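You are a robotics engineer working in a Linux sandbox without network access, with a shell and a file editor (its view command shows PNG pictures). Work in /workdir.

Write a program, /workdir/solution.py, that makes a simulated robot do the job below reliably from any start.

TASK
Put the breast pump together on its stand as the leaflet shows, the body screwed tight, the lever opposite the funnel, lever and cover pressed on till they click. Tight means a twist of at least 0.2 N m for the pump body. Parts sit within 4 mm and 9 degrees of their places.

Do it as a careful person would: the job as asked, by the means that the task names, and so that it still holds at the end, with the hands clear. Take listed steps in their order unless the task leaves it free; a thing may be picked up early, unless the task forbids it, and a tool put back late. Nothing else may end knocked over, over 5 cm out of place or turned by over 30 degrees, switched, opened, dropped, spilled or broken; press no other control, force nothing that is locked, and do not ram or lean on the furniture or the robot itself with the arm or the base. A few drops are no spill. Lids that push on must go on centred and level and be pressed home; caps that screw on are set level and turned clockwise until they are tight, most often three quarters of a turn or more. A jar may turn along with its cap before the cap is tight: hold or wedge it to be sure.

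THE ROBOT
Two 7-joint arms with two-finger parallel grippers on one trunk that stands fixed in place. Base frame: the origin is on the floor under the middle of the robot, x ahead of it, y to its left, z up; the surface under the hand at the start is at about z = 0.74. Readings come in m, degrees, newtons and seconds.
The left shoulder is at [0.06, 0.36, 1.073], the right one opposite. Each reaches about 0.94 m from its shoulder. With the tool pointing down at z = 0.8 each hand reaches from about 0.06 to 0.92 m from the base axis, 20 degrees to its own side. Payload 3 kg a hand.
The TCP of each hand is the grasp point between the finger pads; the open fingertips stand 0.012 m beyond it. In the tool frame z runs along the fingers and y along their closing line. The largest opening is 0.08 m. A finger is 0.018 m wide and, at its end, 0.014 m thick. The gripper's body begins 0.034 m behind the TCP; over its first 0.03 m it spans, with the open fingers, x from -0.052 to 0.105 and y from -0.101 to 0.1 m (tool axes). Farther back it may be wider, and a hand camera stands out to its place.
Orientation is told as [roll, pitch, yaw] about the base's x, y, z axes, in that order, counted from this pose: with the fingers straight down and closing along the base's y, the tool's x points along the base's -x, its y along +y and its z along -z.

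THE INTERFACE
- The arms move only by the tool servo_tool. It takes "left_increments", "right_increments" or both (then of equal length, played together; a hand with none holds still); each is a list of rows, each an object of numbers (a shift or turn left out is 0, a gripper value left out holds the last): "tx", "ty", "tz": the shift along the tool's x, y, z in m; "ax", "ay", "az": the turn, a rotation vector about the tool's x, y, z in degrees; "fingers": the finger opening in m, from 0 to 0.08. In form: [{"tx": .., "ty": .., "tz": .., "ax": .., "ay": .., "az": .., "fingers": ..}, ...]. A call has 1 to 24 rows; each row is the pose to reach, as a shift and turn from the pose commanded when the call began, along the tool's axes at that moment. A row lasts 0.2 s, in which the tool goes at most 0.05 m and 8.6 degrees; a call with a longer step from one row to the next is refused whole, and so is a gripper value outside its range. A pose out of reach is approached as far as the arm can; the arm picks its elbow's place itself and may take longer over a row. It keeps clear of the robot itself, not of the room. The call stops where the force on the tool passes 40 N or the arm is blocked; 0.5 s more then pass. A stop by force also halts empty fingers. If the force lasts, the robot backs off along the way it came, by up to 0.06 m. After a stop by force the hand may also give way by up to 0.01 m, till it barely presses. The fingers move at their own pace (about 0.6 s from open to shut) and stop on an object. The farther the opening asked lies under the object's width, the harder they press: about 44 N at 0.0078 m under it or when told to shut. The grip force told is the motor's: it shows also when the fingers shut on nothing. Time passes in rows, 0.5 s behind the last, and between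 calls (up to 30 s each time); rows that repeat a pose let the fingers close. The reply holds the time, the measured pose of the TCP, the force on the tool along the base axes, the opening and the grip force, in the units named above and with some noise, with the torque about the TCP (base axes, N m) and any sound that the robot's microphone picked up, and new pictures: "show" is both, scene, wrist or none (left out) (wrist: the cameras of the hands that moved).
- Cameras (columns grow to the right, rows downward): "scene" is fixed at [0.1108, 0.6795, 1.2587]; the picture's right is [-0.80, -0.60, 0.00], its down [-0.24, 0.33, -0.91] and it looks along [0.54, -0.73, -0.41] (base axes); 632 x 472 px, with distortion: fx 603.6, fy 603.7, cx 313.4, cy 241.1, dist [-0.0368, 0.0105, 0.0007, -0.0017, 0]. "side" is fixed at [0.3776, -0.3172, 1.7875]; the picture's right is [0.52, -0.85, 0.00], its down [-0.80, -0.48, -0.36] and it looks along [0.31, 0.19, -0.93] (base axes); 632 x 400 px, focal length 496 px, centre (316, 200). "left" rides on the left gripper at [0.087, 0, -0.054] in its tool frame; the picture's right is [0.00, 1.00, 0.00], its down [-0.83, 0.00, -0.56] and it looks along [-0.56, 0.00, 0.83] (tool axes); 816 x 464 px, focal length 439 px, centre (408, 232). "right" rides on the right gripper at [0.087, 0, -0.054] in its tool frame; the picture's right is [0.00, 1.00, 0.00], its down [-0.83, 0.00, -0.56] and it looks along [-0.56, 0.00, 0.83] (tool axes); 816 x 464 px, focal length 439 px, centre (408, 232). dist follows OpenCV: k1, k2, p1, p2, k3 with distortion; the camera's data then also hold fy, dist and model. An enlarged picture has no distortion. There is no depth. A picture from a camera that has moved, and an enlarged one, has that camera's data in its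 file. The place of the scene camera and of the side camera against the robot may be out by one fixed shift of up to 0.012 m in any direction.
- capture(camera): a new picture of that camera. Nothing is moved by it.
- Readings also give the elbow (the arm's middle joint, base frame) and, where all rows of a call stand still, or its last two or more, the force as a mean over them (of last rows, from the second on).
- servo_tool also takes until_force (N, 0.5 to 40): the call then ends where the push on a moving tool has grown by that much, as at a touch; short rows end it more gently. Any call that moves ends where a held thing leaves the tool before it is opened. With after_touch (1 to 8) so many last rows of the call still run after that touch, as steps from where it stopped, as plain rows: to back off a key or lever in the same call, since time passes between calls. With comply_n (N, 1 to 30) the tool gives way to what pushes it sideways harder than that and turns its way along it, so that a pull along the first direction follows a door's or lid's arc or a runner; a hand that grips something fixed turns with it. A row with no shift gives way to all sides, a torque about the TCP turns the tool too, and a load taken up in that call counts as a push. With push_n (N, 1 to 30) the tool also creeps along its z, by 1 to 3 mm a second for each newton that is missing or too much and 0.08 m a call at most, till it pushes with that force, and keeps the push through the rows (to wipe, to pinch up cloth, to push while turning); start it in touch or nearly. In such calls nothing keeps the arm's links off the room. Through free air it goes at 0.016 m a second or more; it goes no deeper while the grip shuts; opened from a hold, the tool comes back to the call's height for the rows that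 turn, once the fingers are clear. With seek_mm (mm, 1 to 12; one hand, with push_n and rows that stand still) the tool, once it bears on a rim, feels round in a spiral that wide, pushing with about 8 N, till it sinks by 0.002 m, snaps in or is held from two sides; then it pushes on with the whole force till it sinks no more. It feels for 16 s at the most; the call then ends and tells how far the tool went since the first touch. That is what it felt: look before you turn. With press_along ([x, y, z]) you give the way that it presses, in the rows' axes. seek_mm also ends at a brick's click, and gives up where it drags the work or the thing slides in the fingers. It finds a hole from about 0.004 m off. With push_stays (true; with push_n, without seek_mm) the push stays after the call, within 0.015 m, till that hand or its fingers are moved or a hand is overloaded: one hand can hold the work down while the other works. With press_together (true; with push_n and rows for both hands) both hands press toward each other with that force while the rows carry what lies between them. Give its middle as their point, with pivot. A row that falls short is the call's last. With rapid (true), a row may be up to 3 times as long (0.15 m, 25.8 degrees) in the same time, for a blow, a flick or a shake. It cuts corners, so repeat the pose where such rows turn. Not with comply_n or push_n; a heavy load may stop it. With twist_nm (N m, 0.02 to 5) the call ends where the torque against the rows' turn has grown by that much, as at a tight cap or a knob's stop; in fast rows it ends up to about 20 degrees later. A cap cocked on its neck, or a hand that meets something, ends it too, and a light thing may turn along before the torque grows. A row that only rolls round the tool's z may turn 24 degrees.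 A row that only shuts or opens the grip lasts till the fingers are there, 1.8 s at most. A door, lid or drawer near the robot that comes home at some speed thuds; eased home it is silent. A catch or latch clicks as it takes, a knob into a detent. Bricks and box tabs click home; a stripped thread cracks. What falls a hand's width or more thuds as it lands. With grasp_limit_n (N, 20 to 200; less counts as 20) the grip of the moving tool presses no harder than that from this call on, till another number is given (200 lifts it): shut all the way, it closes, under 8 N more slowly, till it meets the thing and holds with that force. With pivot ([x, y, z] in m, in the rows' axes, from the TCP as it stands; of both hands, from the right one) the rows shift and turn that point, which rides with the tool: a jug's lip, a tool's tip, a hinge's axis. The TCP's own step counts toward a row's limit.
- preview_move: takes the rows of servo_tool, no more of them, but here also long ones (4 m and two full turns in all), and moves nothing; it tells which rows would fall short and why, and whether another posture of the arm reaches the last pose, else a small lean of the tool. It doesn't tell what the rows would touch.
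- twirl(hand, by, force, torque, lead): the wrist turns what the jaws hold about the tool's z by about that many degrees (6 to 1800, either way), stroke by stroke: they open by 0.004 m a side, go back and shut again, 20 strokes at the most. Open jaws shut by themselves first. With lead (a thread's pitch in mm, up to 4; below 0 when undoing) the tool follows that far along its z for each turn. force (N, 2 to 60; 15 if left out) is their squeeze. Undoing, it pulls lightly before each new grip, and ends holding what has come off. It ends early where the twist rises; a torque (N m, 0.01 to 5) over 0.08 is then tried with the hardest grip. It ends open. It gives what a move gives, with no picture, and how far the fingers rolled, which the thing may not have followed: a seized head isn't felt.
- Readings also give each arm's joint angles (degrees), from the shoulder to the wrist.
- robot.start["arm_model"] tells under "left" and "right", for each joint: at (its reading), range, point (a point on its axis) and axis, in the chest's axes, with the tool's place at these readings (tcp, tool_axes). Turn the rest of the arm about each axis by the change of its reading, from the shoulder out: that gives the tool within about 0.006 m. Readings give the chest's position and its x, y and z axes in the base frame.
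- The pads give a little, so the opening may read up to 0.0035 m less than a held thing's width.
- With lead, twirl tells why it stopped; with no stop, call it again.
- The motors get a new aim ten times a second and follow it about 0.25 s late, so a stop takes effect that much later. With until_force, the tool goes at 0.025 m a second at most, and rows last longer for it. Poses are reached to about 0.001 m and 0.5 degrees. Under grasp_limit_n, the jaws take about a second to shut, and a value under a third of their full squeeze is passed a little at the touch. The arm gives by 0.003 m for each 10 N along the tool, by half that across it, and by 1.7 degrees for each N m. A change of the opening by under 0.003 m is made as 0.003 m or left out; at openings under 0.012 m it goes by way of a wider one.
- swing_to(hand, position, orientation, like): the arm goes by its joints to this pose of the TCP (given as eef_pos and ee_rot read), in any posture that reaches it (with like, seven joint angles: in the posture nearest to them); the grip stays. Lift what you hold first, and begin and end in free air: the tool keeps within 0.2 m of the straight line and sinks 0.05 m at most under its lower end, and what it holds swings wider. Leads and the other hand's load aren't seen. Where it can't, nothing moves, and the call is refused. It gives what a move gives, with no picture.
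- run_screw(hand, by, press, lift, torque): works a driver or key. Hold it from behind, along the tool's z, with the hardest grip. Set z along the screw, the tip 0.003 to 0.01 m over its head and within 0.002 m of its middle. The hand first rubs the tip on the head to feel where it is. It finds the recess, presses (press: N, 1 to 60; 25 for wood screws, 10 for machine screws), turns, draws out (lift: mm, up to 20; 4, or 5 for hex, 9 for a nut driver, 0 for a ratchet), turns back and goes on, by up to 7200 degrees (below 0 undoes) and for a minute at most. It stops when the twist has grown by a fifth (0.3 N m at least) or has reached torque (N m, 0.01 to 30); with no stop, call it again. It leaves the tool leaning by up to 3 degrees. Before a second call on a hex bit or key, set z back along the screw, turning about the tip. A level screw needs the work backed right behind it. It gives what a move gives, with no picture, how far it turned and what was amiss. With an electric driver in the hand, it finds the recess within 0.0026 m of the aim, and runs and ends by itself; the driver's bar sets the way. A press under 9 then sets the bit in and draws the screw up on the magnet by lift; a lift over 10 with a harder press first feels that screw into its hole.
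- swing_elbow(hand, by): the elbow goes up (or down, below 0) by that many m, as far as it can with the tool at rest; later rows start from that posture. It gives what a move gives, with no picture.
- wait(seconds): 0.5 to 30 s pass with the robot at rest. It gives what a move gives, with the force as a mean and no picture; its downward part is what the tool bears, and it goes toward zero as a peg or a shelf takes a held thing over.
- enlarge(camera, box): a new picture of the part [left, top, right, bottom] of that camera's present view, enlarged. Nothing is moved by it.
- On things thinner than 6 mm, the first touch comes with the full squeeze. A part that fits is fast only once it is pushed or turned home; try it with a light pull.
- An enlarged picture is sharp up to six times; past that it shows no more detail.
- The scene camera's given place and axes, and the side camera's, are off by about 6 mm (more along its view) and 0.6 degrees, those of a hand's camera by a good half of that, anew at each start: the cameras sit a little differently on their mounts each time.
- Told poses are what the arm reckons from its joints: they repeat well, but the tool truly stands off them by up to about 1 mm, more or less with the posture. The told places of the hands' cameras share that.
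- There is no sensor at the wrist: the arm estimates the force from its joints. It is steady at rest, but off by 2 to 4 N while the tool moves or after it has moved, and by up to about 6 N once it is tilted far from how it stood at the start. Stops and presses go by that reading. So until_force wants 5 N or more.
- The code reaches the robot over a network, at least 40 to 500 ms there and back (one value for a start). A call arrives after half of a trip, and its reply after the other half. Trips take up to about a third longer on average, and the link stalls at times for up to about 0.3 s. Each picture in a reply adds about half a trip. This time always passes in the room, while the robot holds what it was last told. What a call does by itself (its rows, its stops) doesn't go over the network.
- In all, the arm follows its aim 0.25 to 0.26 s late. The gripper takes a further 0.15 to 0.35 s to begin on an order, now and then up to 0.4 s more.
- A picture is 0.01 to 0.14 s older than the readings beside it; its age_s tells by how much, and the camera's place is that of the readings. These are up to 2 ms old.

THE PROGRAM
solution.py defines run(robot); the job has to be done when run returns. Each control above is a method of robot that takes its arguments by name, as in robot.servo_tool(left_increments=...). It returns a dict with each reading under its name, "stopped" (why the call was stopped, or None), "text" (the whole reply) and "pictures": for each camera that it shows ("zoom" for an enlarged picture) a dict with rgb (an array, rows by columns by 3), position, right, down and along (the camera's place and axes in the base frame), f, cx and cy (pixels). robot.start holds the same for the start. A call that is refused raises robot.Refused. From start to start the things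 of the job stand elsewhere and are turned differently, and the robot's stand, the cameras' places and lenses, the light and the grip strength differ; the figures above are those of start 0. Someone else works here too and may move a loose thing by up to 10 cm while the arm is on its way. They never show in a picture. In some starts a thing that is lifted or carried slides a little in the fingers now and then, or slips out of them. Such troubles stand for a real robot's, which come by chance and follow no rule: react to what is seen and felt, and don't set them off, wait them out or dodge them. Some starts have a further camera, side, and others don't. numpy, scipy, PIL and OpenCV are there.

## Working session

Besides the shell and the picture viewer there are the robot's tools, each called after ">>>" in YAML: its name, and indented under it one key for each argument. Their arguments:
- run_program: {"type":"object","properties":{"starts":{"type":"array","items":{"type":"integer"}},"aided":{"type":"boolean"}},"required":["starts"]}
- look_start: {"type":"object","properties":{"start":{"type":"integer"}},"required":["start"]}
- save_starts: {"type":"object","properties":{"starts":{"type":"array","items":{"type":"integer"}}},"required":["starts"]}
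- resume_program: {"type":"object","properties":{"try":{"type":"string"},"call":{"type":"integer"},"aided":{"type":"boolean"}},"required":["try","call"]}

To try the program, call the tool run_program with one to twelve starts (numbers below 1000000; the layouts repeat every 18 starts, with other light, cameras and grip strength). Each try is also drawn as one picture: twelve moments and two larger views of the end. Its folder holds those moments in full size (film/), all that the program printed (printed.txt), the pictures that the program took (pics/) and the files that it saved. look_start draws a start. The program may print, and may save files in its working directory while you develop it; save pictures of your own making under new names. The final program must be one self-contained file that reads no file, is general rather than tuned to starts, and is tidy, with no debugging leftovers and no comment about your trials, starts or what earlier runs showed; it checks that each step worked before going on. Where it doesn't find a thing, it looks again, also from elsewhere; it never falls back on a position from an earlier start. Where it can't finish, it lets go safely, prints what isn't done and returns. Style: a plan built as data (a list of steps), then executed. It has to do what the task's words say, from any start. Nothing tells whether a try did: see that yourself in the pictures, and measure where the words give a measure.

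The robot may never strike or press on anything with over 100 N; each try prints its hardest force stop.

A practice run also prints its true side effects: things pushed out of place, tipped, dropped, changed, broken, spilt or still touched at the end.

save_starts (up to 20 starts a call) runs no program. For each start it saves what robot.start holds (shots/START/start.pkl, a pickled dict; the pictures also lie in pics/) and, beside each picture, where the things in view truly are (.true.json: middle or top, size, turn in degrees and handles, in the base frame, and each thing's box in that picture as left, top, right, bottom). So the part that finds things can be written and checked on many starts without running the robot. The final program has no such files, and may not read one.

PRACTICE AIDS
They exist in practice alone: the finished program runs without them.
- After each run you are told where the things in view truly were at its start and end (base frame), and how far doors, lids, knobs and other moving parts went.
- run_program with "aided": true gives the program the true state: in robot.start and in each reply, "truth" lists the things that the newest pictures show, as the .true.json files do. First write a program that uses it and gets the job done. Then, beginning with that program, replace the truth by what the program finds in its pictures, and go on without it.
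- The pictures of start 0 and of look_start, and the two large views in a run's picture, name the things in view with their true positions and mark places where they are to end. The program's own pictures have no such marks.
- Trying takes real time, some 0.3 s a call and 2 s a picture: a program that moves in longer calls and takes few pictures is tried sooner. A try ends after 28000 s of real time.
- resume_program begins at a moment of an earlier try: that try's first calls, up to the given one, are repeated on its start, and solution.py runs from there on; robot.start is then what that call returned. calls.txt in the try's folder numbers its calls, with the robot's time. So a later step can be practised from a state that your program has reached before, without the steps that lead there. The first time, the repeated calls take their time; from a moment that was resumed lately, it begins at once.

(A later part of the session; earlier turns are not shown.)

View /workdir/tmp/m_scene0.png

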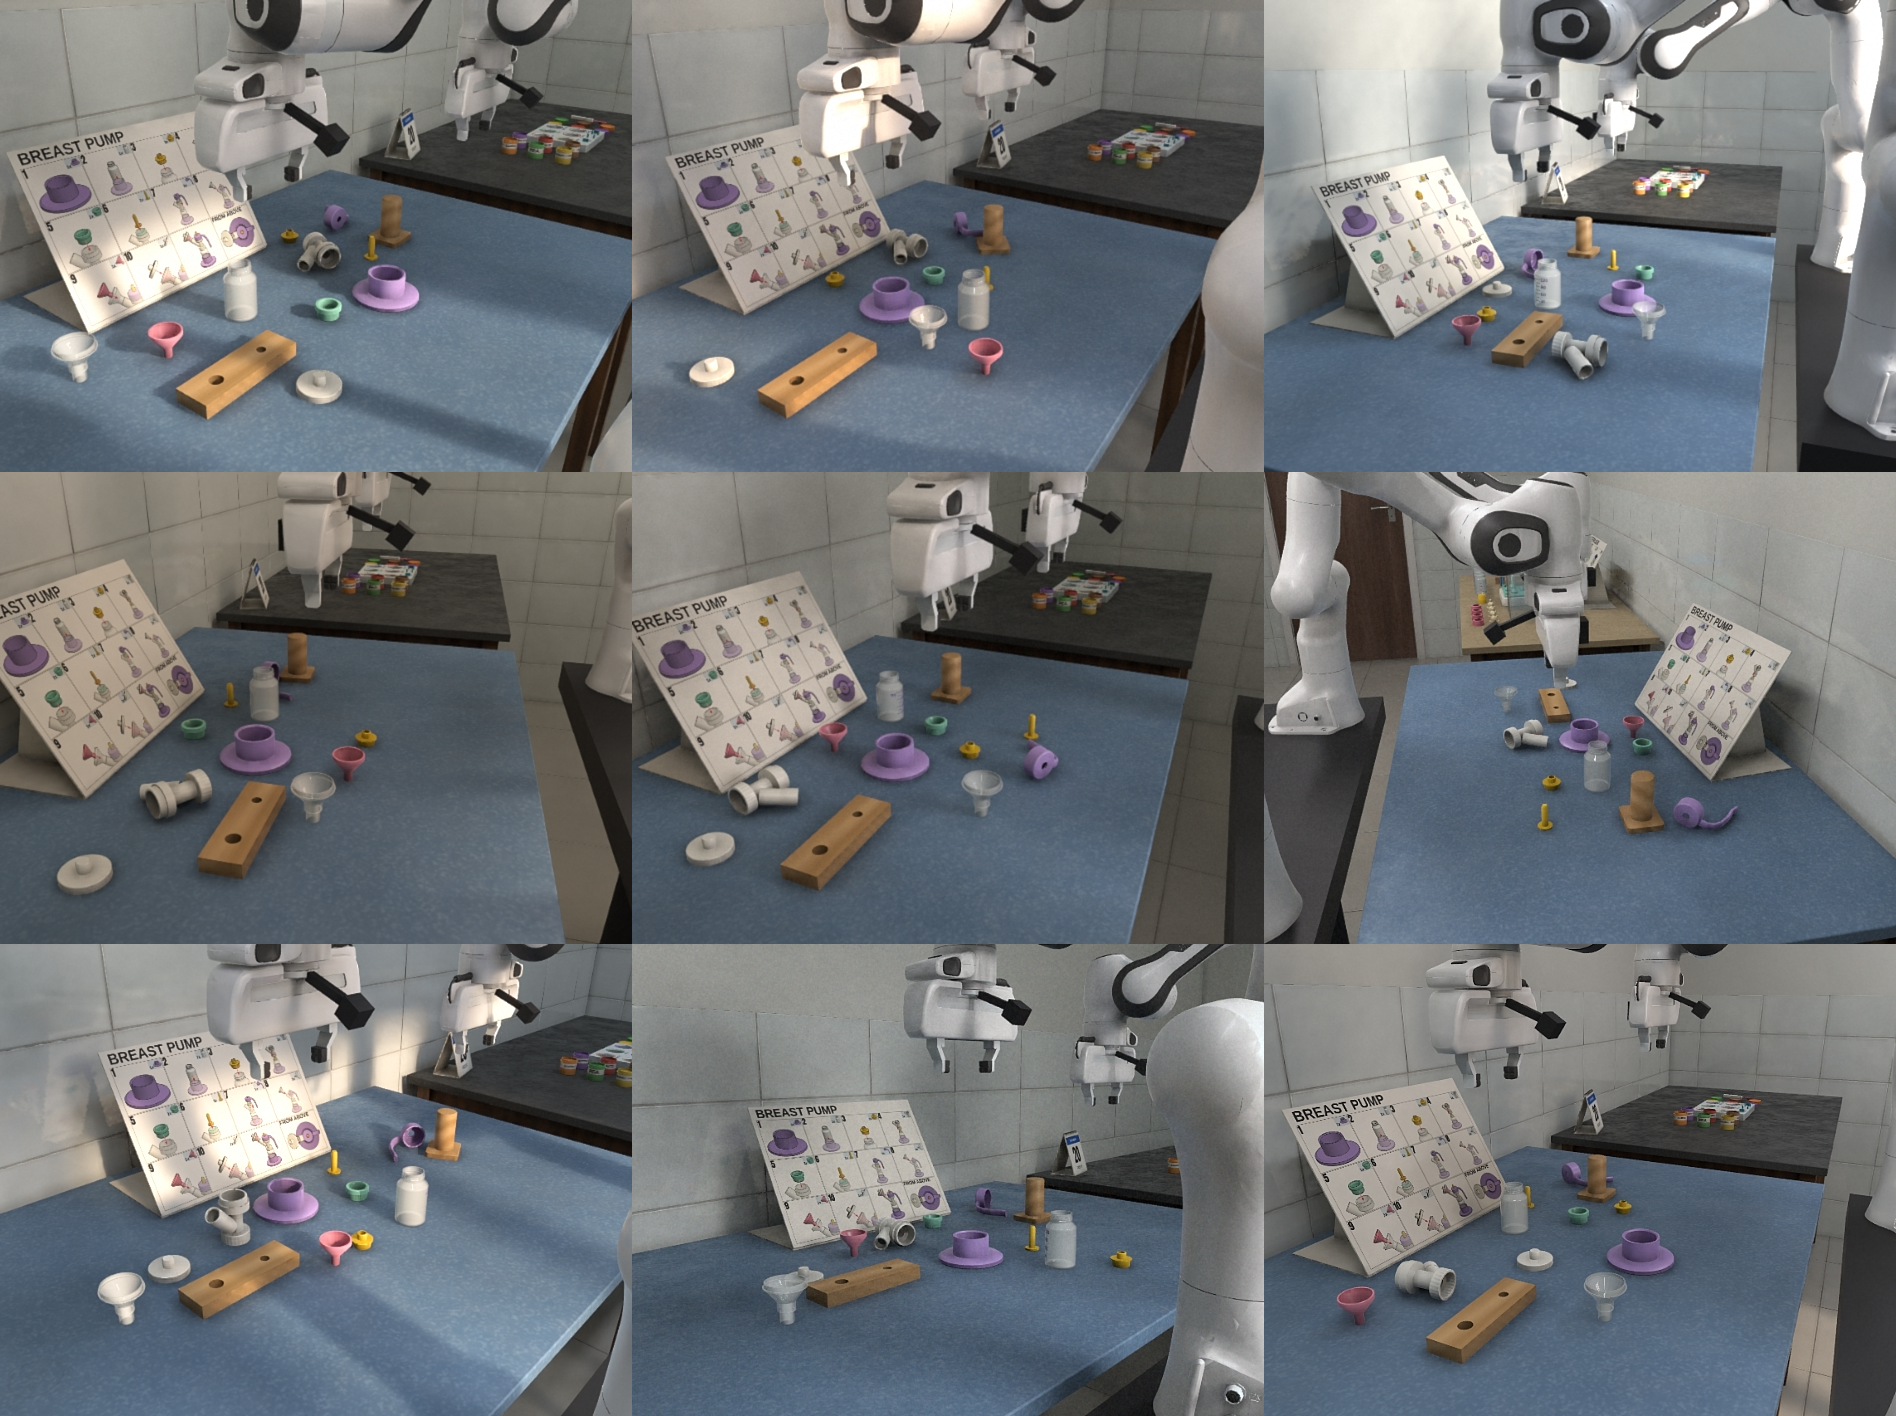

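```bash
cd /workdir; cat > tmp/tab.py <<'E'
import json,glob,pickle,sys
from collections import defaultdict
T=defaultdict(dict)
for i in range(18):
    for f in glob.glob(f'shots/{i}/pics/*.true.json'):
        for t in json.load(open(f))['things']:
            T[t['name']][i]=t
for n,d in T.items():
    print(n)
    for i,t in sorted(d.items()):
        print('  ',i,t['centre'],t['size'],t['yaw'],t['tilt'],t['foot_top_z'],{k:v for k,v in t.items() if k not in('name','centre','size','yaw','tilt','foot_top_z','box')} or '')
for i in range(18):
    s=pickle.load(open(f'shots/{i}/start.pkl','rb'))
    print(i,s['left_eef_pos'],s['left_ee_rot'],s['right_eef_pos'],s['chest position'],s['chest axes'][0],s['pictures']['scene']['position'],s['pictures'].get('side',{}).get('position'),s['pictures']['left']['f'],s['pictures']['right']['f'])
E
python3 tmp/tab.py; python3 -c "
import cv2,scipy,numpy;print(cv2.__version__,scipy.__version__,numpy.__version__)
import importlib
for m in ['torch','sklearn','mujoco','matplotlib','numba','skimage','jax']:
    try: importlib.import_module(m);print(m,'ok')
    except Exception as e: print(m,'no')
"; which gcc g++ cc; free -g
```

```text
pump stand
   0 [0.569, -0.15, 0.763] [0.116, 0.116, 0.046] 167.0 0 [0.74, 0.786] 
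   1 [0.657, 0.159, 0.763] [0.116, 0.116, 0.046] -88.0 0 [0.74, 0.786] 
   2 [0.492, 0.101, 0.763] [0.116, 0.116, 0.046] 111.0 0 [0.74, 0.786] 
   3 [0.714, 0.13, 0.763] [0.116, 0.116, 0.046] 4.0 0 [0.74, 0.786] 
   4 [0.7, 0.1, 0.763] [0.116, 0.116, 0.046] -90.0 0 [0.74, 0.786] 
   5 [0.651, 0.118, 0.763] [0.116, 0.116, 0.046] -178.0 0 [0.74, 0.786] 
   6 [0.729, 0.176, 0.763] [0.116, 0.116, 0.046] 59.0 0 [0.74, 0.786] 
   7 [0.59, 0.153, 0.763] [0.116, 0.116, 0.046] 79.0 0 [0.74, 0.786] 
   8 [0.485, 0.046, 0.763] [0.116, 0.116, 0.046] -122.0 0 [0.74, 0.786] 
   9 [0.732, -0.067, 0.763] [0.116, 0.116, 0.046] 179.0 0 [0.74, 0.786] 
   10 [0.601, 0.091, 0.763] [0.116, 0.116, 0.046] -91.0 0 [0.74, 0.786] 
   11 [0.738, 0.095, 0.763] [0.116, 0.116, 0.046] 86.0 0 [0.74, 0.786] 
   12 [0.681, 0.136, 0.763] [0.116, 0.116, 0.046] 168.0 0 [0.74, 0.786] 
   13 [0.673, 0.064, 0.763] [0.116, 0.116, 0.046] -180.0 0 [0.74, 0.786] 
   14 [0.748, -0.083, 0.763] [0.116, 0.116, 0.046] 104.0 0 [0.74, 0.786] 
   15 [0.687, -0.054, 0.763] [0.116, 0.116, 0.046] -152.0 0 [0.74, 0.786] 
   16 [0.761, -0.072, 0.763] [0.116, 0.116, 0.046] 145.0 0 [0.74, 0.786] 
   17 [0.629, 0.116, 0.763] [0.116, 0.116, 0.046] 104.0 0 [0.74, 0.786] 
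collecting bottle
   0 [0.724, 0.051, 0.787] [0.053, 0.053, 0.094] 54.0 0 [0.74, 0.834] 
   1 [0.507, 0.123, 0.787] [0.053, 0.053, 0.094] -21.0 0 [0.74, 0.834] 
   2 [0.644, 0.15, 0.787] [0.053, 0.053, 0.094] 149.0 0 [0.74, 0.834] 
   3 [0.75, -0.027, 0.787] [0.053, 0.053, 0.094] 36.0 0 [0.74, 0.834] 
   4 [0.804, -0.067, 0.787] [0.053, 0.053, 0.094] -112.0 0 [0.74, 0.834] 
   5 [0.637, -0.084, 0.787] [0.053, 0.053, 0.094] 168.0 0 [0.74, 0.834] 
   6 [0.546, 0.054, 0.787] [0.053, 0.053, 0.094] -53.0 0 [0.74, 0.834] 
   7 [0.454, 0.072, 0.787] [0.053, 0.053, 0.094] 113.0 0 [0.74, 0.834] 
   8 [0.752, 0.029, 0.787] [0.053, 0.053, 0.094] 60.0 0 [0.74, 0.834] 
   9 [0.884, -0.283, 0.787] [0.053, 0.053, 0.094] -29.0 0 [0.74, 0.834] 
   10 [0.5, -0.166, 0.787] [0.053, 0.053, 0.094] -172.0 0 [0.74, 0.834] 
   11 [0.733, -0.019, 0.787] [0.053, 0.053, 0.094] 59.0 0 [0.74, 0.834] 
   12 [0.686, -0.02, 0.787] [0.053, 0.053, 0.094] -150.0 0 [0.74, 0.834] 
   13 [0.544, -0.076, 0.787] [0.053, 0.053, 0.094] 177.0 0 [0.74, 0.834] 
   14 [0.58, -0.013, 0.787] [0.053, 0.053, 0.094] -83.0 0 [0.74, 0.834] 
   15 [0.5, -0.259, 0.787] [0.053, 0.053, 0.094] 24.0 0 [0.74, 0.834] 
   16 [0.614, -0.285, 0.787] [0.053, 0.053, 0.094] 13.0 0 [0.74, 0.834] 
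   17 [0.64, -0.012, 0.787] [0.053, 0.053, 0.094] 143.0 0 [0.74, 0.834] 
pump valve
   0 [0.85, -0.231, 0.752] [0.036, 0.036, 0.024] 178.0 0 [0.74, 0.764] 
   1 [0.807, 0.15, 0.752] [0.036, 0.036, 0.024] 40.0 0 [0.74, 0.764] 
   2 [0.728, 0.253, 0.752] [0.036, 0.036, 0.024] -12.0 0 [0.74, 0.764] 
   3 [0.548, 0.036, 0.752] [0.036, 0.036, 0.024] 42.0 0 [0.74, 0.764] 
   4 [0.598, 0.014, 0.752] [0.036, 0.036, 0.024] -170.0 0 [0.74, 0.764] 
   5 [0.547, -0.072, 0.752] [0.036, 0.036, 0.024] 38.0 0 [0.74, 0.764] 
   6 [0.552, 0.175, 0.752] [0.036, 0.036, 0.024] 171.0 0 [0.74, 0.764] 
   7 [0.376, 0.002, 0.752] [0.036, 0.036, 0.024] 85.0 0 [0.74, 0.764] 
   8 [0.599, -0.154, 0.752] [0.036, 0.036, 0.024] 116.0 0 [0.74, 0.764] 
   9 [0.668, 0.1, 0.752] [0.036, 0.036, 0.024] 164.0 0 [0.74, 0.764] 
   10 [0.516, -0.043, 0.752] [0.036, 0.036, 0.024] 58.0 0 [0.74, 0.764] 
   11 [0.571, 0.258, 0.752] [0.036, 0.036, 0.024] -47.0 0 [0.74, 0.764] 
   12 [0.697, 0.303, 0.752] [0.036, 0.036, 0.024] -52.0 0 [0.74, 0.764] 
   13 [0.636, 0.248, 0.752] [0.036, 0.036, 0.024] 60.0 0 [0.74, 0.764] 
   14 [0.792, 0.046, 0.752] [0.036, 0.036, 0.024] -7.0 0 [0.74, 0.764] 
   15 [0.506, -0.08, 0.752] [0.036, 0.036, 0.024] 74.0 0 [0.74, 0.764] 
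   16 [0.623, 0.033, 0.752] [0.036, 0.036, 0.024] -104.0 0 [0.74, 0.764] 
   17 [0.506, 0.024, 0.752] [0.036, 0.036, 0.024] 88.0 0 [0.74, 0.764] 
pump diaphragm
   0 [0.608, -0.032, 0.752] [0.043, 0.043, 0.024] 180.0 0 [0.74, 0.764] 
   1 [0.655, 0.036, 0.752] [0.043, 0.043, 0.024] -60.0 0 [0.74, 0.764] 
   2 [0.499, -0.082, 0.752] [0.043, 0.043, 0.024] 104.0 0 [0.74, 0.764] 
   3 [0.845, 0.08, 0.752] [0.043, 0.043, 0.024] -118.0 0 [0.74, 0.764] 
   4 [0.693, -0.046, 0.752] [0.043, 0.043, 0.024] -139.0 0 [0.74, 0.764] 
   5 [0.768, 0.046, 0.752] [0.043, 0.043, 0.024] 73.0 0 [0.74, 0.764] 
   6 [0.666, 0.055, 0.752] [0.043, 0.043, 0.024] 10.0 0 [0.74, 0.764] 
   7 [0.81, 0.036, 0.752] [0.043, 0.043, 0.024] 97.0 0 [0.74, 0.764] 
   8 [0.659, -0.064, 0.752] [0.043, 0.043, 0.024] 172.0 0 [0.74, 0.764] 
   9 [0.585, 0.185, 0.752] [0.043, 0.043, 0.024] -40.0 0 [0.74, 0.764] 
   10 [0.615, -0.066, 0.752] [0.043, 0.043, 0.024] -117.0 0 [0.74, 0.764] 
   11 [0.465, -0.04, 0.752] [0.043, 0.043, 0.024] -20.0 0 [0.74, 0.764] 
   12 [0.53, -0.052, 0.752] [0.043, 0.043, 0.024] 70.0 0 [0.74, 0.764] 
   13 [0.585, 0.182, 0.752] [0.043, 0.043, 0.024] -89.0 0 [0.74, 0.764] 
   14 [0.453, 0.004, 0.752] [0.043, 0.043, 0.024] 3.0 0 [0.74, 0.764] 
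   15 [0.462, -0.014, 0.752] [0.043, 0.043, 0.024] 25.0 0 [0.74, 0.764] 
   16 [0.487, -0.072, 0.752] [0.043, 0.043, 0.024] -18.0 0 [0.74, 0.764] 
   17 [0.766, 0.0, 0.752] [0.043, 0.043, 0.024] -116.0 0 [0.74, 0.764] 
pump stem
   0 [0.672, -0.267, 0.763] [0.027, 0.027, 0.046] -177.0 0 [0.74, 0.786] 
   1 [0.555, 0.003, 0.763] [0.027, 0.027, 0.046] 177.0 0 [0.74, 0.786] 
   2 [0.584, -0.123, 0.763] [0.027, 0.027, 0.046] -49.0 0 [0.74, 0.786] 
   3 [0.832, -0.061, 0.763] [0.027, 0.027, 0.046] 165.0 0 [0.74, 0.786] 
   4 [0.521, -0.101, 0.763] [0.027, 0.027, 0.046] -27.0 0 [0.74, 0.786] 
   5 [0.516, -0.207, 0.763] [0.027, 0.027, 0.046] 116.0 0 [0.74, 0.786] 
   6 [0.771, 0.004, 0.763] [0.027, 0.027, 0.046] -156.0 0 [0.74, 0.786] 
   7 [0.549, 0.026, 0.763] [0.027, 0.027, 0.046] 58.0 0 [0.74, 0.786] 
   8 [0.798, -0.094, 0.763] [0.027, 0.027, 0.046] 21.0 0 [0.74, 0.786] 
   9 [0.608, 0.024, 0.763] [0.027, 0.027, 0.046] -20.0 0 [0.74, 0.786] 
   10 [0.638, -0.225, 0.763] [0.027, 0.027, 0.046] 29.0 0 [0.74, 0.786] 
   11 [0.664, -0.253, 0.763] [0.027, 0.027, 0.046] -74.0 0 [0.74, 0.786] 
   12 [0.607, -0.216, 0.763] [0.027, 0.027, 0.046] 88.0 0 [0.74, 0.786] 
   13 [0.525, 0.081, 0.763] [0.027, 0.027, 0.046] 100.0 0 [0.74, 0.786] 
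   14 [0.452, -0.138, 0.763] [0.027, 0.027, 0.046] -9.0 0 [0.74, 0.786] 
   15 [0.692, -0.179, 0.763] [0.027, 0.027, 0.046] -75.0 0 [0.74, 0.786] 
   16 [0.604, -0.128, 0.763] [0.027, 0.027, 0.046] -83.0 0 [0.74, 0.786] 
   17 [0.614, -0.104, 0.763] [0.027, 0.027, 0.046] -114.0 0 [0.74, 0.786] 
pump funnel
   0 [0.781, 0.315, 0.769] [0.06, 0.06, 0.059] -69.0 0 [0.74, 0.799] 
   1 [0.529, 0.221, 0.769] [0.06, 0.06, 0.059] -48.0 0 [0.74, 0.799] 
   2 [0.42, 0.238, 0.769] [0.06, 0.06, 0.059] 3.0 0 [0.74, 0.799] 
   3 [0.581, 0.276, 0.769] [0.06, 0.06, 0.059] 79.0 0 [0.74, 0.799] 
   4 [0.512, 0.175, 0.769] [0.06, 0.06, 0.059] 134.0 0 [0.74, 0.799] 
   5 [0.488, 0.334, 0.769] [0.06, 0.06, 0.059] 124.0 0 [0.74, 0.799] 
   6 [0.653, 0.539, 0.769] [0.06, 0.06, 0.059] 141.0 0 [0.74, 0.799] 
   7 [0.58, 0.532, 0.769] [0.06, 0.06, 0.059] 71.0 0 [0.74, 0.799] 
   8 [0.465, 0.242, 0.769] [0.06, 0.06, 0.059] -68.0 0 [0.74, 0.799] 
   9 [0.791, 0.318, 0.769] [0.06, 0.06, 0.059] 30.0 0 [0.74, 0.799] 
   10 [0.751, 0.355, 0.769] [0.06, 0.06, 0.059] 90.0 0 [0.74, 0.799] 
   11 [0.751, 0.252, 0.769] [0.06, 0.06, 0.059] -34.0 0 [0.74, 0.799] 
   12 [0.442, 0.347, 0.769] [0.06, 0.06, 0.059] -131.0 0 [0.74, 0.799] 
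   13 [0.816, 0.578, 0.769] [0.06, 0.06, 0.059] 112.0 0 [0.74, 0.799] 
   14 [0.455, 0.38, 0.769] [0.06, 0.06, 0.059] 1.0 0 [0.74, 0.799] 
   15 [0.488, 0.101, 0.769] [0.06, 0.06, 0.059] 149.0 0 [0.74, 0.799] 
   16 [0.528, 0.09, 0.769] [0.06, 0.06, 0.059] 100.0 0 [0.74, 0.799] 
   17 [0.512, 0.413, 0.769] [0.06, 0.06, 0.059] -135.0 0 [0.74, 0.799] 
funnel cushion
   0 [0.728, 0.203, 0.762] [0.049, 0.049, 0.044] 60.0 0 [0.74, 0.784] 
   1 [0.419, 0.23, 0.762] [0.049, 0.049, 0.044] 173.0 0 [0.74, 0.784] 
   2 [0.709, 0.364, 0.762] [0.049, 0.049, 0.044] 21.0 0 [0.74, 0.784] 
   3 [0.555, 0.159, 0.762] [0.049, 0.049, 0.044] -86.0 0 [0.74, 0.784] 
   4 [0.825, 0.099, 0.762] [0.049, 0.049, 0.044] 129.0 0 [0.74, 0.784] 
   5 [0.768, 0.123, 0.762] [0.049, 0.049, 0.044] -79.0 0 [0.74, 0.784] 
   6 [0.547, 0.243, 0.762] [0.049, 0.049, 0.044] -174.0 0 [0.74, 0.784] 
   7 [0.762, 0.284, 0.762] [0.049, 0.049, 0.044] -63.0 0 [0.74, 0.784] 
   8 [0.768, 0.406, 0.762] [0.049, 0.049, 0.044] -160.0 0 [0.74, 0.784] 
   9 [0.478, 0.167, 0.762] [0.049, 0.049, 0.044] 96.0 0 [0.74, 0.784] 
   10 [0.762, 0.271, 0.762] [0.049, 0.049, 0.044] -154.0 0 [0.74, 0.784] 
   11 [0.565, -0.048, 0.762] [0.049, 0.049, 0.044] 46.0 0 [0.74, 0.784] 
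   12 [0.769, 0.279, 0.762] [0.049, 0.049, 0.044] 113.0 0 [0.74, 0.784] 
   13 [0.439, 0.194, 0.762] [0.049, 0.049, 0.044] 49.0 0 [0.74, 0.784] 
   14 [0.412, 0.132, 0.762] [0.049, 0.049, 0.044] -56.0 0 [0.74, 0.784] 
   15 [0.71, 0.205, 0.762] [0.049, 0.049, 0.044] -59.0 0 [0.74, 0.784] 
   16 [0.562, 0.191, 0.762] [0.049, 0.049, 0.044] 152.0 0 [0.74, 0.784] 
   17 [0.625, 0.231, 0.762] [0.049, 0.049, 0.044] 11.0 0 [0.74, 0.784] 
pump body
   0 [0.748, -0.177, 0.76] [0.086, 0.05, 0.08] -119.0 89 [0.725, 0.795] 
   1 [0.782, -0.023, 0.76] [0.086, 0.05, 0.08] -94.0 89 [0.725, 0.795] 
   2 [0.504, 0.385, 0.76] [0.086, 0.05, 0.08] -93.0 89 [0.725, 0.795] 
   3 [0.784, 0.286, 0.76] [0.086, 0.05, 0.08] 146.0 89 [0.725, 0.795] 
   4 [0.812, 0.292, 0.76] [0.086, 0.05, 0.08] -10.0 89 [0.725, 0.795] 
   5 [0.522, 0.122, 0.76] [0.086, 0.05, 0.08] 119.0 89 [0.725, 0.795] 
   6 [0.709, 0.32, 0.78] [0.086, 0.05, 0.08] -76.0 0 [0.74, 0.82] 
   7 [0.775, 0.191, 0.76] [0.086, 0.05, 0.08] -99.0 89 [0.725, 0.795] 
   8 [0.741, 0.282, 0.76] [0.086, 0.05, 0.08] 96.0 89 [0.725, 0.795] 
   9 [0.938, 0.34, 0.76] [0.086, 0.05, 0.08] 163.0 89 [0.725, 0.795] 
   10 [0.764, 0.087, 0.76] [0.086, 0.05, 0.08] -154.0 89 [0.725, 0.795] 
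   11 [0.899, 0.395, 0.76] [0.086, 0.05, 0.08] 115.0 89 [0.725, 0.795] 
   12 [0.488, 0.041, 0.76] [0.086, 0.05, 0.08] 9.0 89 [0.725, 0.795] 
   13 [0.748, 0.273, 0.76] [0.086, 0.05, 0.08] -11.0 89 [0.725, 0.795] 
   14 [0.617, 0.114, 0.76] [0.086, 0.05, 0.08] 30.0 89 [0.725, 0.795] 
   15 [0.737, 0.096, 0.76] [0.086, 0.05, 0.08] 101.0 89 [0.725, 0.795] 
   16 [0.861, 0.343, 0.76] [0.086, 0.05, 0.08] 162.0 89 [0.725, 0.795] 
   17 [0.777, 0.271, 0.76] [0.086, 0.05, 0.08] -41.0 89 [0.725, 0.795] 
pump lever
   0 [0.849, -0.37, 0.761] [0.092, 0.051, 0.096] -96.0 93 [0.719, 0.803] 
   1 [0.711, -0.214, 0.764] [0.092, 0.051, 0.096] 139.0 91 [0.733, 0.795] 
   2 [0.729, -0.025, 0.761] [0.092, 0.051, 0.096] 77.0 93 [0.719, 0.803] 
   3 [0.759, -0.154, 0.761] [0.092, 0.051, 0.096] 80.0 93 [0.72, 0.802] 
   4 [0.49, -0.001, 0.761] [0.092, 0.051, 0.096] -116.0 93 [0.719, 0.803] 
   5 [0.809, -0.235, 0.761] [0.092, 0.051, 0.096] -42.0 93 [0.719, 0.803] 
   6 [0.723, -0.178, 0.76] [0.092, 0.051, 0.096] 54.0 91 [0.721, 0.799] 
   7 [0.805, -0.165, 0.761] [0.092, 0.051, 0.096] 109.0 93 [0.72, 0.802] 
   8 [0.754, -0.304, 0.761] [0.092, 0.051, 0.096] 155.0 93 [0.719, 0.803] 
   9 [0.588, -0.198, 0.761] [0.092, 0.051, 0.096] 110.0 93 [0.719, 0.803] 
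   10 [0.721, -0.213, 0.76] [0.092, 0.051, 0.096] -167.0 91 [0.721, 0.799] 
   11 [0.853, -0.254, 0.761] [0.092, 0.051, 0.096] -42.0 93 [0.719, 0.803] 
   12 [0.845, -0.143, 0.761] [0.092, 0.051, 0.096] 178.0 93 [0.719, 0.803] 
   13 [0.713, -0.171, 0.76] [0.092, 0.051, 0.096] 4.0 91 [0.721, 0.799] 
   14 [0.881, -0.258, 0.761] [0.092, 0.051, 0.096] 166.0 93 [0.719, 0.803] 
   15 [0.827, -0.339, 0.761] [0.092, 0.051, 0.096] 137.0 93 [0.719, 0.803] 
   16 [0.742, -0.374, 0.761] [0.092, 0.051, 0.096] -7.0 93 [0.719, 0.803] 
   17 [0.804, -0.127, 0.761] [0.092, 0.051, 0.096] -95.0 93 [0.719, 0.803] 
funnel cover
   0 [0.508, 0.128, 0.752] [0.062, 0.062, 0.024] -120.0 0 [0.74, 0.764] 
   1 [0.75, 0.463, 0.752] [0.062, 0.062, 0.024] 76.0 0 [0.74, 0.764] 
   2 [0.774, 0.116, 0.752] [0.062, 0.062, 0.024] 98.0 0 [0.74, 0.764] 
   3 [0.815, 0.458, 0.752] [0.062, 0.062, 0.024] -52.0 0 [0.74, 0.764] 
   4 [0.811, 0.413, 0.752] [0.062, 0.062, 0.024] 79.0 0 [0.74, 0.764] 
   5 [0.667, 0.482, 0.752] [0.062, 0.062, 0.024] 62.0 0 [0.74, 0.764] 
   6 [0.711, 0.433, 0.752] [0.062, 0.062, 0.024] -4.0 0 [0.74, 0.764] 
   7 [0.704, 0.427, 0.752] [0.062, 0.062, 0.024] 28.0 0 [0.74, 0.764] 
   8 [0.644, 0.135, 0.752] [0.062, 0.062, 0.024] 179.0 0 [0.74, 0.764] 
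   9 [0.745, 0.159, 0.752] [0.062, 0.062, 0.024] 175.0 0 [0.74, 0.764] 
   10 [0.417, 0.173, 0.752] [0.062, 0.062, 0.024] 3.0 0 [0.74, 0.764] 
   11 [0.707, 0.496, 0.752] [0.062, 0.062, 0.024] 141.0 0 [0.74, 0.764] 
   12 [0.621, 0.495, 0.752] [0.062, 0.062, 0.024] 61.0 0 [0.74, 0.764] 
   13 [0.759, 0.474, 0.752] [0.062, 0.062, 0.024] -120.0 0 [0.74, 0.764] 
   14 [0.758, 0.294, 0.752] [0.062, 0.062, 0.024] -48.0 0 [0.74, 0.764] 
   15 [0.773, 0.335, 0.752] [0.062, 0.062, 0.024] -59.0 0 [0.74, 0.764] 
   16 [0.799, 0.095, 0.752] [0.062, 0.062, 0.024] -49.0 0 [0.74, 0.764] 
   17 [0.783, 0.432, 0.752] [0.062, 0.062, 0.024] -159.0 0 [0.74, 0.764] 
funnel block
   0 [0.61, 0.175, 0.751] [0.18, 0.056, 0.022] -90.0 0 [0.74, 0.762] 
   1 [0.61, 0.375, 0.751] [0.18, 0.056, 0.022] -90.0 0 [0.74, 0.762] 
   2 [0.61, 0.325, 0.751] [0.18, 0.056, 0.022] -90.0 0 [0.74, 0.762] 
   3 [0.66, 0.325, 0.751] [0.18, 0.056, 0.022] -90.0 0 [0.74, 0.762] 
   4 [0.66, 0.325, 0.751] [0.18, 0.056, 0.022] -90.0 0 [0.74, 0.762] 
   5 [0.61, 0.325, 0.751] [0.18, 0.056, 0.022] -90.0 0 [0.74, 0.762] 
   6 [0.61, 0.375, 0.751] [0.18, 0.056, 0.022] -90.0 0 [0.74, 0.762] 
   7 [0.61, 0.375, 0.751] [0.18, 0.056, 0.022] -90.0 0 [0.74, 0.762] 
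   8 [0.61, 0.325, 0.751] [0.18, 0.056, 0.022] -90.0 0 [0.74, 0.762] 
   9 [0.66, 0.325, 0.751] [0.18, 0.056, 0.022] -90.0 0 [0.74, 0.762] 
   10 [0.61, 0.275, 0.751] [0.18, 0.056, 0.022] -90.0 0 [0.74, 0.762] 
   11 [0.66, 0.325, 0.751] [0.18, 0.056, 0.022] -90.0 0 [0.74, 0.762] 
   12 [0.61, 0.325, 0.751] [0.18, 0.056, 0.022] -90.0 0 [0.74, 0.762] 
   13 [0.61, 0.475, 0.751] [0.18, 0.056, 0.022] -90.0 0 [0.74, 0.762] 
   14 [0.61, 0.275, 0.751] [0.18, 0.056, 0.022] -90.0 0 [0.74, 0.762] 
   15 [0.61, 0.225, 0.751] [0.18, 0.056, 0.022] -90.0 0 [0.74, 0.762] 
   16 [0.66, 0.275, 0.751] [0.18, 0.056, 0.022] -90.0 0 [0.74, 0.762] 
   17 [0.61, 0.375, 0.751] [0.18, 0.056, 0.022] -90.0 0 [0.74, 0.762] 
lever post
   0 [0.69, -0.37, 0.787] [0.076, 0.068, 0.094] -90.0 0 [0.74, 0.834] 
   1 [0.646, -0.173, 0.787] [0.076, 0.068, 0.094] -52.0 0 [0.74, 0.834] 
   2 [0.69, -0.22, 0.787] [0.076, 0.068, 0.094] -90.0 0 [0.74, 0.834] 
   3 [0.747, -0.243, 0.787] [0.076, 0.068, 0.094] -85.0 0 [0.74, 0.834] 
   4 [0.74, -0.22, 0.787] [0.076, 0.068, 0.094] -90.0 0 [0.74, 0.834] 
   5 [0.69, -0.22, 0.787] [0.076, 0.068, 0.094] -90.0 0 [0.74, 0.834] 
   6 [0.67, -0.232, 0.787] [0.076, 0.068, 0.094] -63.0 0 [0.74, 0.834] 
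   7 [0.69, -0.17, 0.787] [0.076, 0.068, 0.094] -90.0 0 [0.74, 0.834] 
   8 [0.69, -0.22, 0.787] [0.076, 0.068, 0.094] -90.0 0 [0.74, 0.834] 
   9 [0.74, -0.22, 0.787] [0.076, 0.068, 0.094] -90.0 0 [0.74, 0.834] 
   10 [0.747, -0.283, 0.787] [0.076, 0.068, 0.094] -61.0 0 [0.74, 0.834] 
   11 [0.74, -0.22, 0.787] [0.076, 0.068, 0.094] -90.0 0 [0.74, 0.834] 
   12 [0.69, -0.22, 0.787] [0.076, 0.068, 0.094] -90.0 0 [0.74, 0.834] 
   13 [0.69, -0.07, 0.787] [0.076, 0.068, 0.094] -90.0 0 [0.74, 0.834] 
   14 [0.69, -0.27, 0.787] [0.076, 0.068, 0.094] -90.0 0 [0.74, 0.834] 
   15 [0.69, -0.32, 0.787] [0.076, 0.068, 0.094] -90.0 0 [0.74, 0.834] 
   16 [0.74, -0.27, 0.787] [0.076, 0.068, 0.094] -90.0 0 [0.74, 0.834] 
   17 [0.69, -0.17, 0.787] [0.076, 0.068, 0.094] -90.0 0 [0.74, 0.834] 
leaflet
   0 [0.962, 0.033, 0.873] [0.42, 0.193, 0.265] -90.0 0 [0.74, 1.005] 
   2 [0.929, 0.176, 0.873] [0.42, 0.193, 0.265] -92.0 0 [0.74, 1.005] 
   5 [0.94, 0.108, 0.873] [0.42, 0.193, 0.265] -84.0 0 [0.74, 1.005] 
   8 [0.951, 0.092, 0.873] [0.42, 0.193, 0.265] -91.0 0 [0.74, 1.005] 
0 [0.5833, 0.1373, 1.0234] [0.0, 0.0, 0.0] [0.5242, -0.3543, 1.0083] [-0.0001, 0.0, 1.0729] [1.0, 0.0, 0.0] [0.1108 0.6795 1.2587] [ 0.3776 -0.3172  1.7875] 438.6 438.6
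1 [0.5717, 0.2842, 1.0418] [0.0, 0.0, 0.1] [0.6009, -0.1032, 1.0588] [0.0001, -0.0001, 1.073] [1.0, 0.0004, 0.0] [0.059  0.8431 1.2466] [0.406  0.0067 1.8354] 438.6 438.6
2 [0.5902, 0.3463, 1.0483] [-0.1, -0.1, 0.1] [0.5879, -0.1452, 1.0238] [0.0001, 0.0001, 1.0731] [1.0, 0.0004, 0.0] [0.2107 1.2247 1.1899] [0.3233 0.029  1.6977] 438.6 438.6
3 [0.5827, 0.2199, 1.0476] [0.0, 0.0, 0.0] [0.5966, -0.2511, 1.0736] [0.0001, 0.0, 1.0729] [1.0, 0.0004, 0.0] [0.4222 0.9333 1.2108] [ 0.4832 -0.0733  1.7711] 438.6 438.6
4 [0.5354, 0.2433, 1.064] [0.0, 0.0, 0.1] [0.5129, -0.1289, 1.0654] [-0.0001, -0.0001, 1.0729] [1.0, 0.0004, 0.0] [0.2484 0.8638 1.2427] [0.323 0.006 2.078] 438.6 438.6
5 [0.6316, 0.1795, 1.0448] [0.0, 0.0, 0.1] [0.5371, -0.2118, 1.0398] [-0.0001, -0.0, 1.0728] [1.0, 0.0004, 0.0] [ 0.4034 -1.1155  1.3673] [ 0.7288 -0.132   1.8453] 438.6 438.6
6 [0.5175, 0.3547, 1.0861] [-0.1, 0.0, -0.1] [0.5868, -0.1728, 1.0035] [0.0, 0.0001, 1.073] [1.0, 0.0004, 0.0] [0.0232 0.8178 1.2667] [0.3894 0.0287 1.8152] 438.6 438.6
7 [0.4832, 0.2816, 1.0819] [0.0, 0.0, 0.0] [0.5517, -0.2129, 1.0132] [0.0, 0.0, 1.0729] [1.0, 0.0004, 0.0] [-0.1281  0.9258  1.0734] [0.3394 0.0962 1.902 ] 438.6 438.6
8 [0.6407, 0.2348, 1.0722] [0.2, 0.1, -0.4] [0.5653, -0.2175, 1.0863] [-0.0001, 0.0, 1.073] [1.0, 0.0004, 0.0] [0.1953 0.8695 1.1662] [0.9173 0.0677 2.1577] 438.6 438.6
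9 [0.5743, 0.2993, 1.0131] [0.0, 0.0, 0.0] [0.4979, -0.1723, 1.0831] [-0.0001, 0.0, 1.0732] [1.0, 0.0004, 0.0] [ 0.3913 -0.8152  1.1662] [ 0.4643 -0.2734  1.7714] 438.6 438.6
10 [0.5248, 0.2818, 1.0642] [0.0, 0.0, 0.0] [0.534, -0.2183, 1.034] [-0.0, -0.0, 1.0729] [1.0, 0.0004, 0.0] [0.2716 0.8371 1.0903] [0.2621 0.2391 2.0721] 438.6 438.6
11 [0.6056, 0.2431, 1.0681] [0.0, 0.0, 0.0] [0.581, -0.3007, 1.0451] [0.0, -0.0001, 1.0731] [1.0, 0.0004, 0.0] [ 0.0447 -0.6066  1.2007] [0.9779 0.2671 1.8154] 438.6 438.6
12 [0.5498, 0.3584, 1.0503] [0.0, 0.0, 0.0] [0.6322, -0.1454, 1.0305] [-0.0, 0.0002, 1.073] [1.0, 0.0, 0.0] [ 0.1415 -0.9458  1.2311] [0.1292 0.0882 2.0602] 438.6 438.6
13 [0.4669, 0.2185, 1.0289] [0.0, 0.1, 0.1] [0.5043, -0.1004, 1.077] [0.0001, -0.0001, 1.0729] [1.0, 0.0004, 0.0] [ 0.047  -0.56    1.2153] [0.8953 0.2501 1.7869] 438.6 438.6
14 [0.5275, 0.2016, 1.0488] [0.0, 0.0, 0.1] [0.5502, -0.2265, 1.0251] [-0.0001, 0.0001, 1.0731] [1.0, 0.0004, 0.0] [ 0.1958 -0.81    1.244 ] [0.2192 0.0442 1.848 ] 438.6 438.6
15 [0.5084, 0.1494, 1.0272] [-0.1, 0.0, 0.1] [0.4967, -0.28, 1.0898] [0.0001, 0.0, 1.073] [1.0, 0.0004, 0.0] [ 0.3883 -0.8689  1.3124] [ 0.1463 -0.2248  2.1403] 438.6 438.6
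16 [0.496, 0.1894, 1.0596] [0.0, 0.0, 0.1] [0.5579, -0.3828, 1.0154] [0.0, 0.0002, 1.073] [1.0, 0.0004, 0.0] [0.3533 0.7959 1.2255] [ 0.3051 -0.16    1.7635] 438.6 438.6
17 [0.4788, 0.2658, 1.0138] [0.0, 0.0, 0.0] [0.5979, -0.2447, 1.0076] [-0.0, -0.0001, 1.0728] [1.0, 0.0004, 0.0] [0.4603 0.9637 1.1005] [ 0.387  -0.1519  1.7402] 438.6 438.6
4.12.0 1.16.1 2.3.5
torch no
sklearn no
mujoco ok
matplotlib no
numba no
skimage no
jax no
               total        used        free      shared  buff/cache   available
Mem:               3           0           3           0           0           3
Swap:              0           0           0which: no gcc in (/usr/local/sbin:/usr/local/bin:/usr/sbin:/usr/bin:/sbin:/bin)
which: no g++ in (/usr/local/sbin:/usr/local/bin:/usr/sbin:/usr/bin:/sbin:/bin)
which: no cc in (/usr/local/sbin:/usr/local/bin:/usr/sbin:/usr/bin:/sbin:/bin)
```

View /workdir/tmp/m_scene1.png

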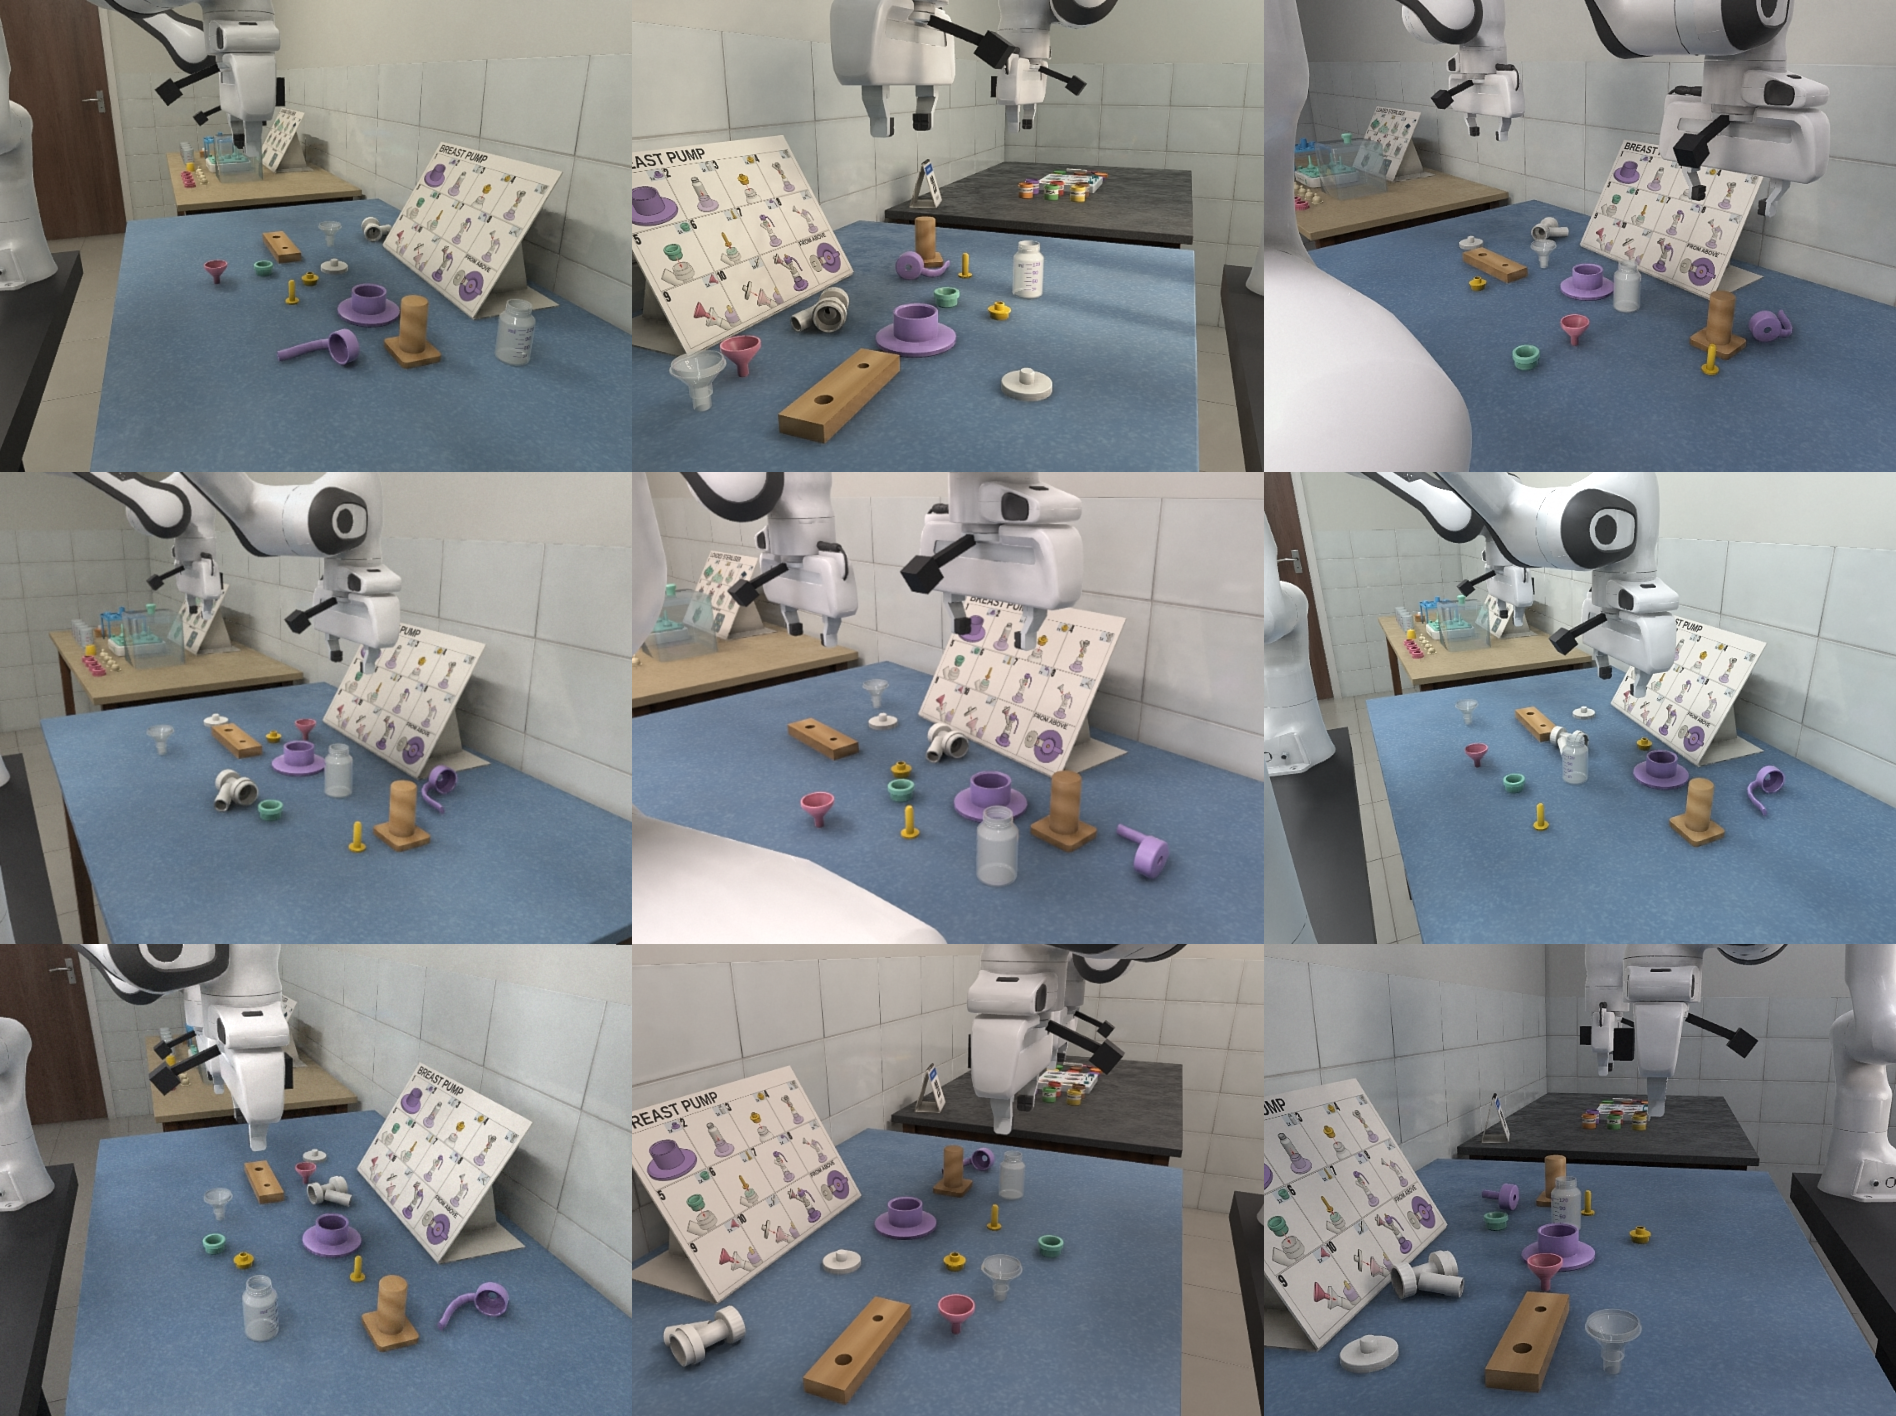

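```bash
cd /workdir; cat > solution.py <<'E'
import numpy as np
from PIL import Image
def run(robot):
    print([m for m in dir(robot) if not m.startswith('_')])
    print(robot.start.get('truth'))
    # leaflet by the left hand camera
    r=robot.servo_tool(left_increments=[dict(tx=-0.02*i/6*0,tz=-0.01*i,ay=-6*i) for i in range(1,6)],show='both')
    print(r['text'])
    print({k:v for k,v in r.items() if k not in('pictures','text')})
    for b in ([0,0,408,232],[200,0,608,232],[0,116,408,348],[200,116,608,348],[0,232,408,464],[200,232,608,464]):
        r=robot.enlarge(camera='left',box=b)
        print(r['text'],r['pictures']['zoom']['rgb'].shape,{k:v for k,v in r['pictures']['zoom'].items() if k!='rgb'})
E
```

```text
(no output)
```

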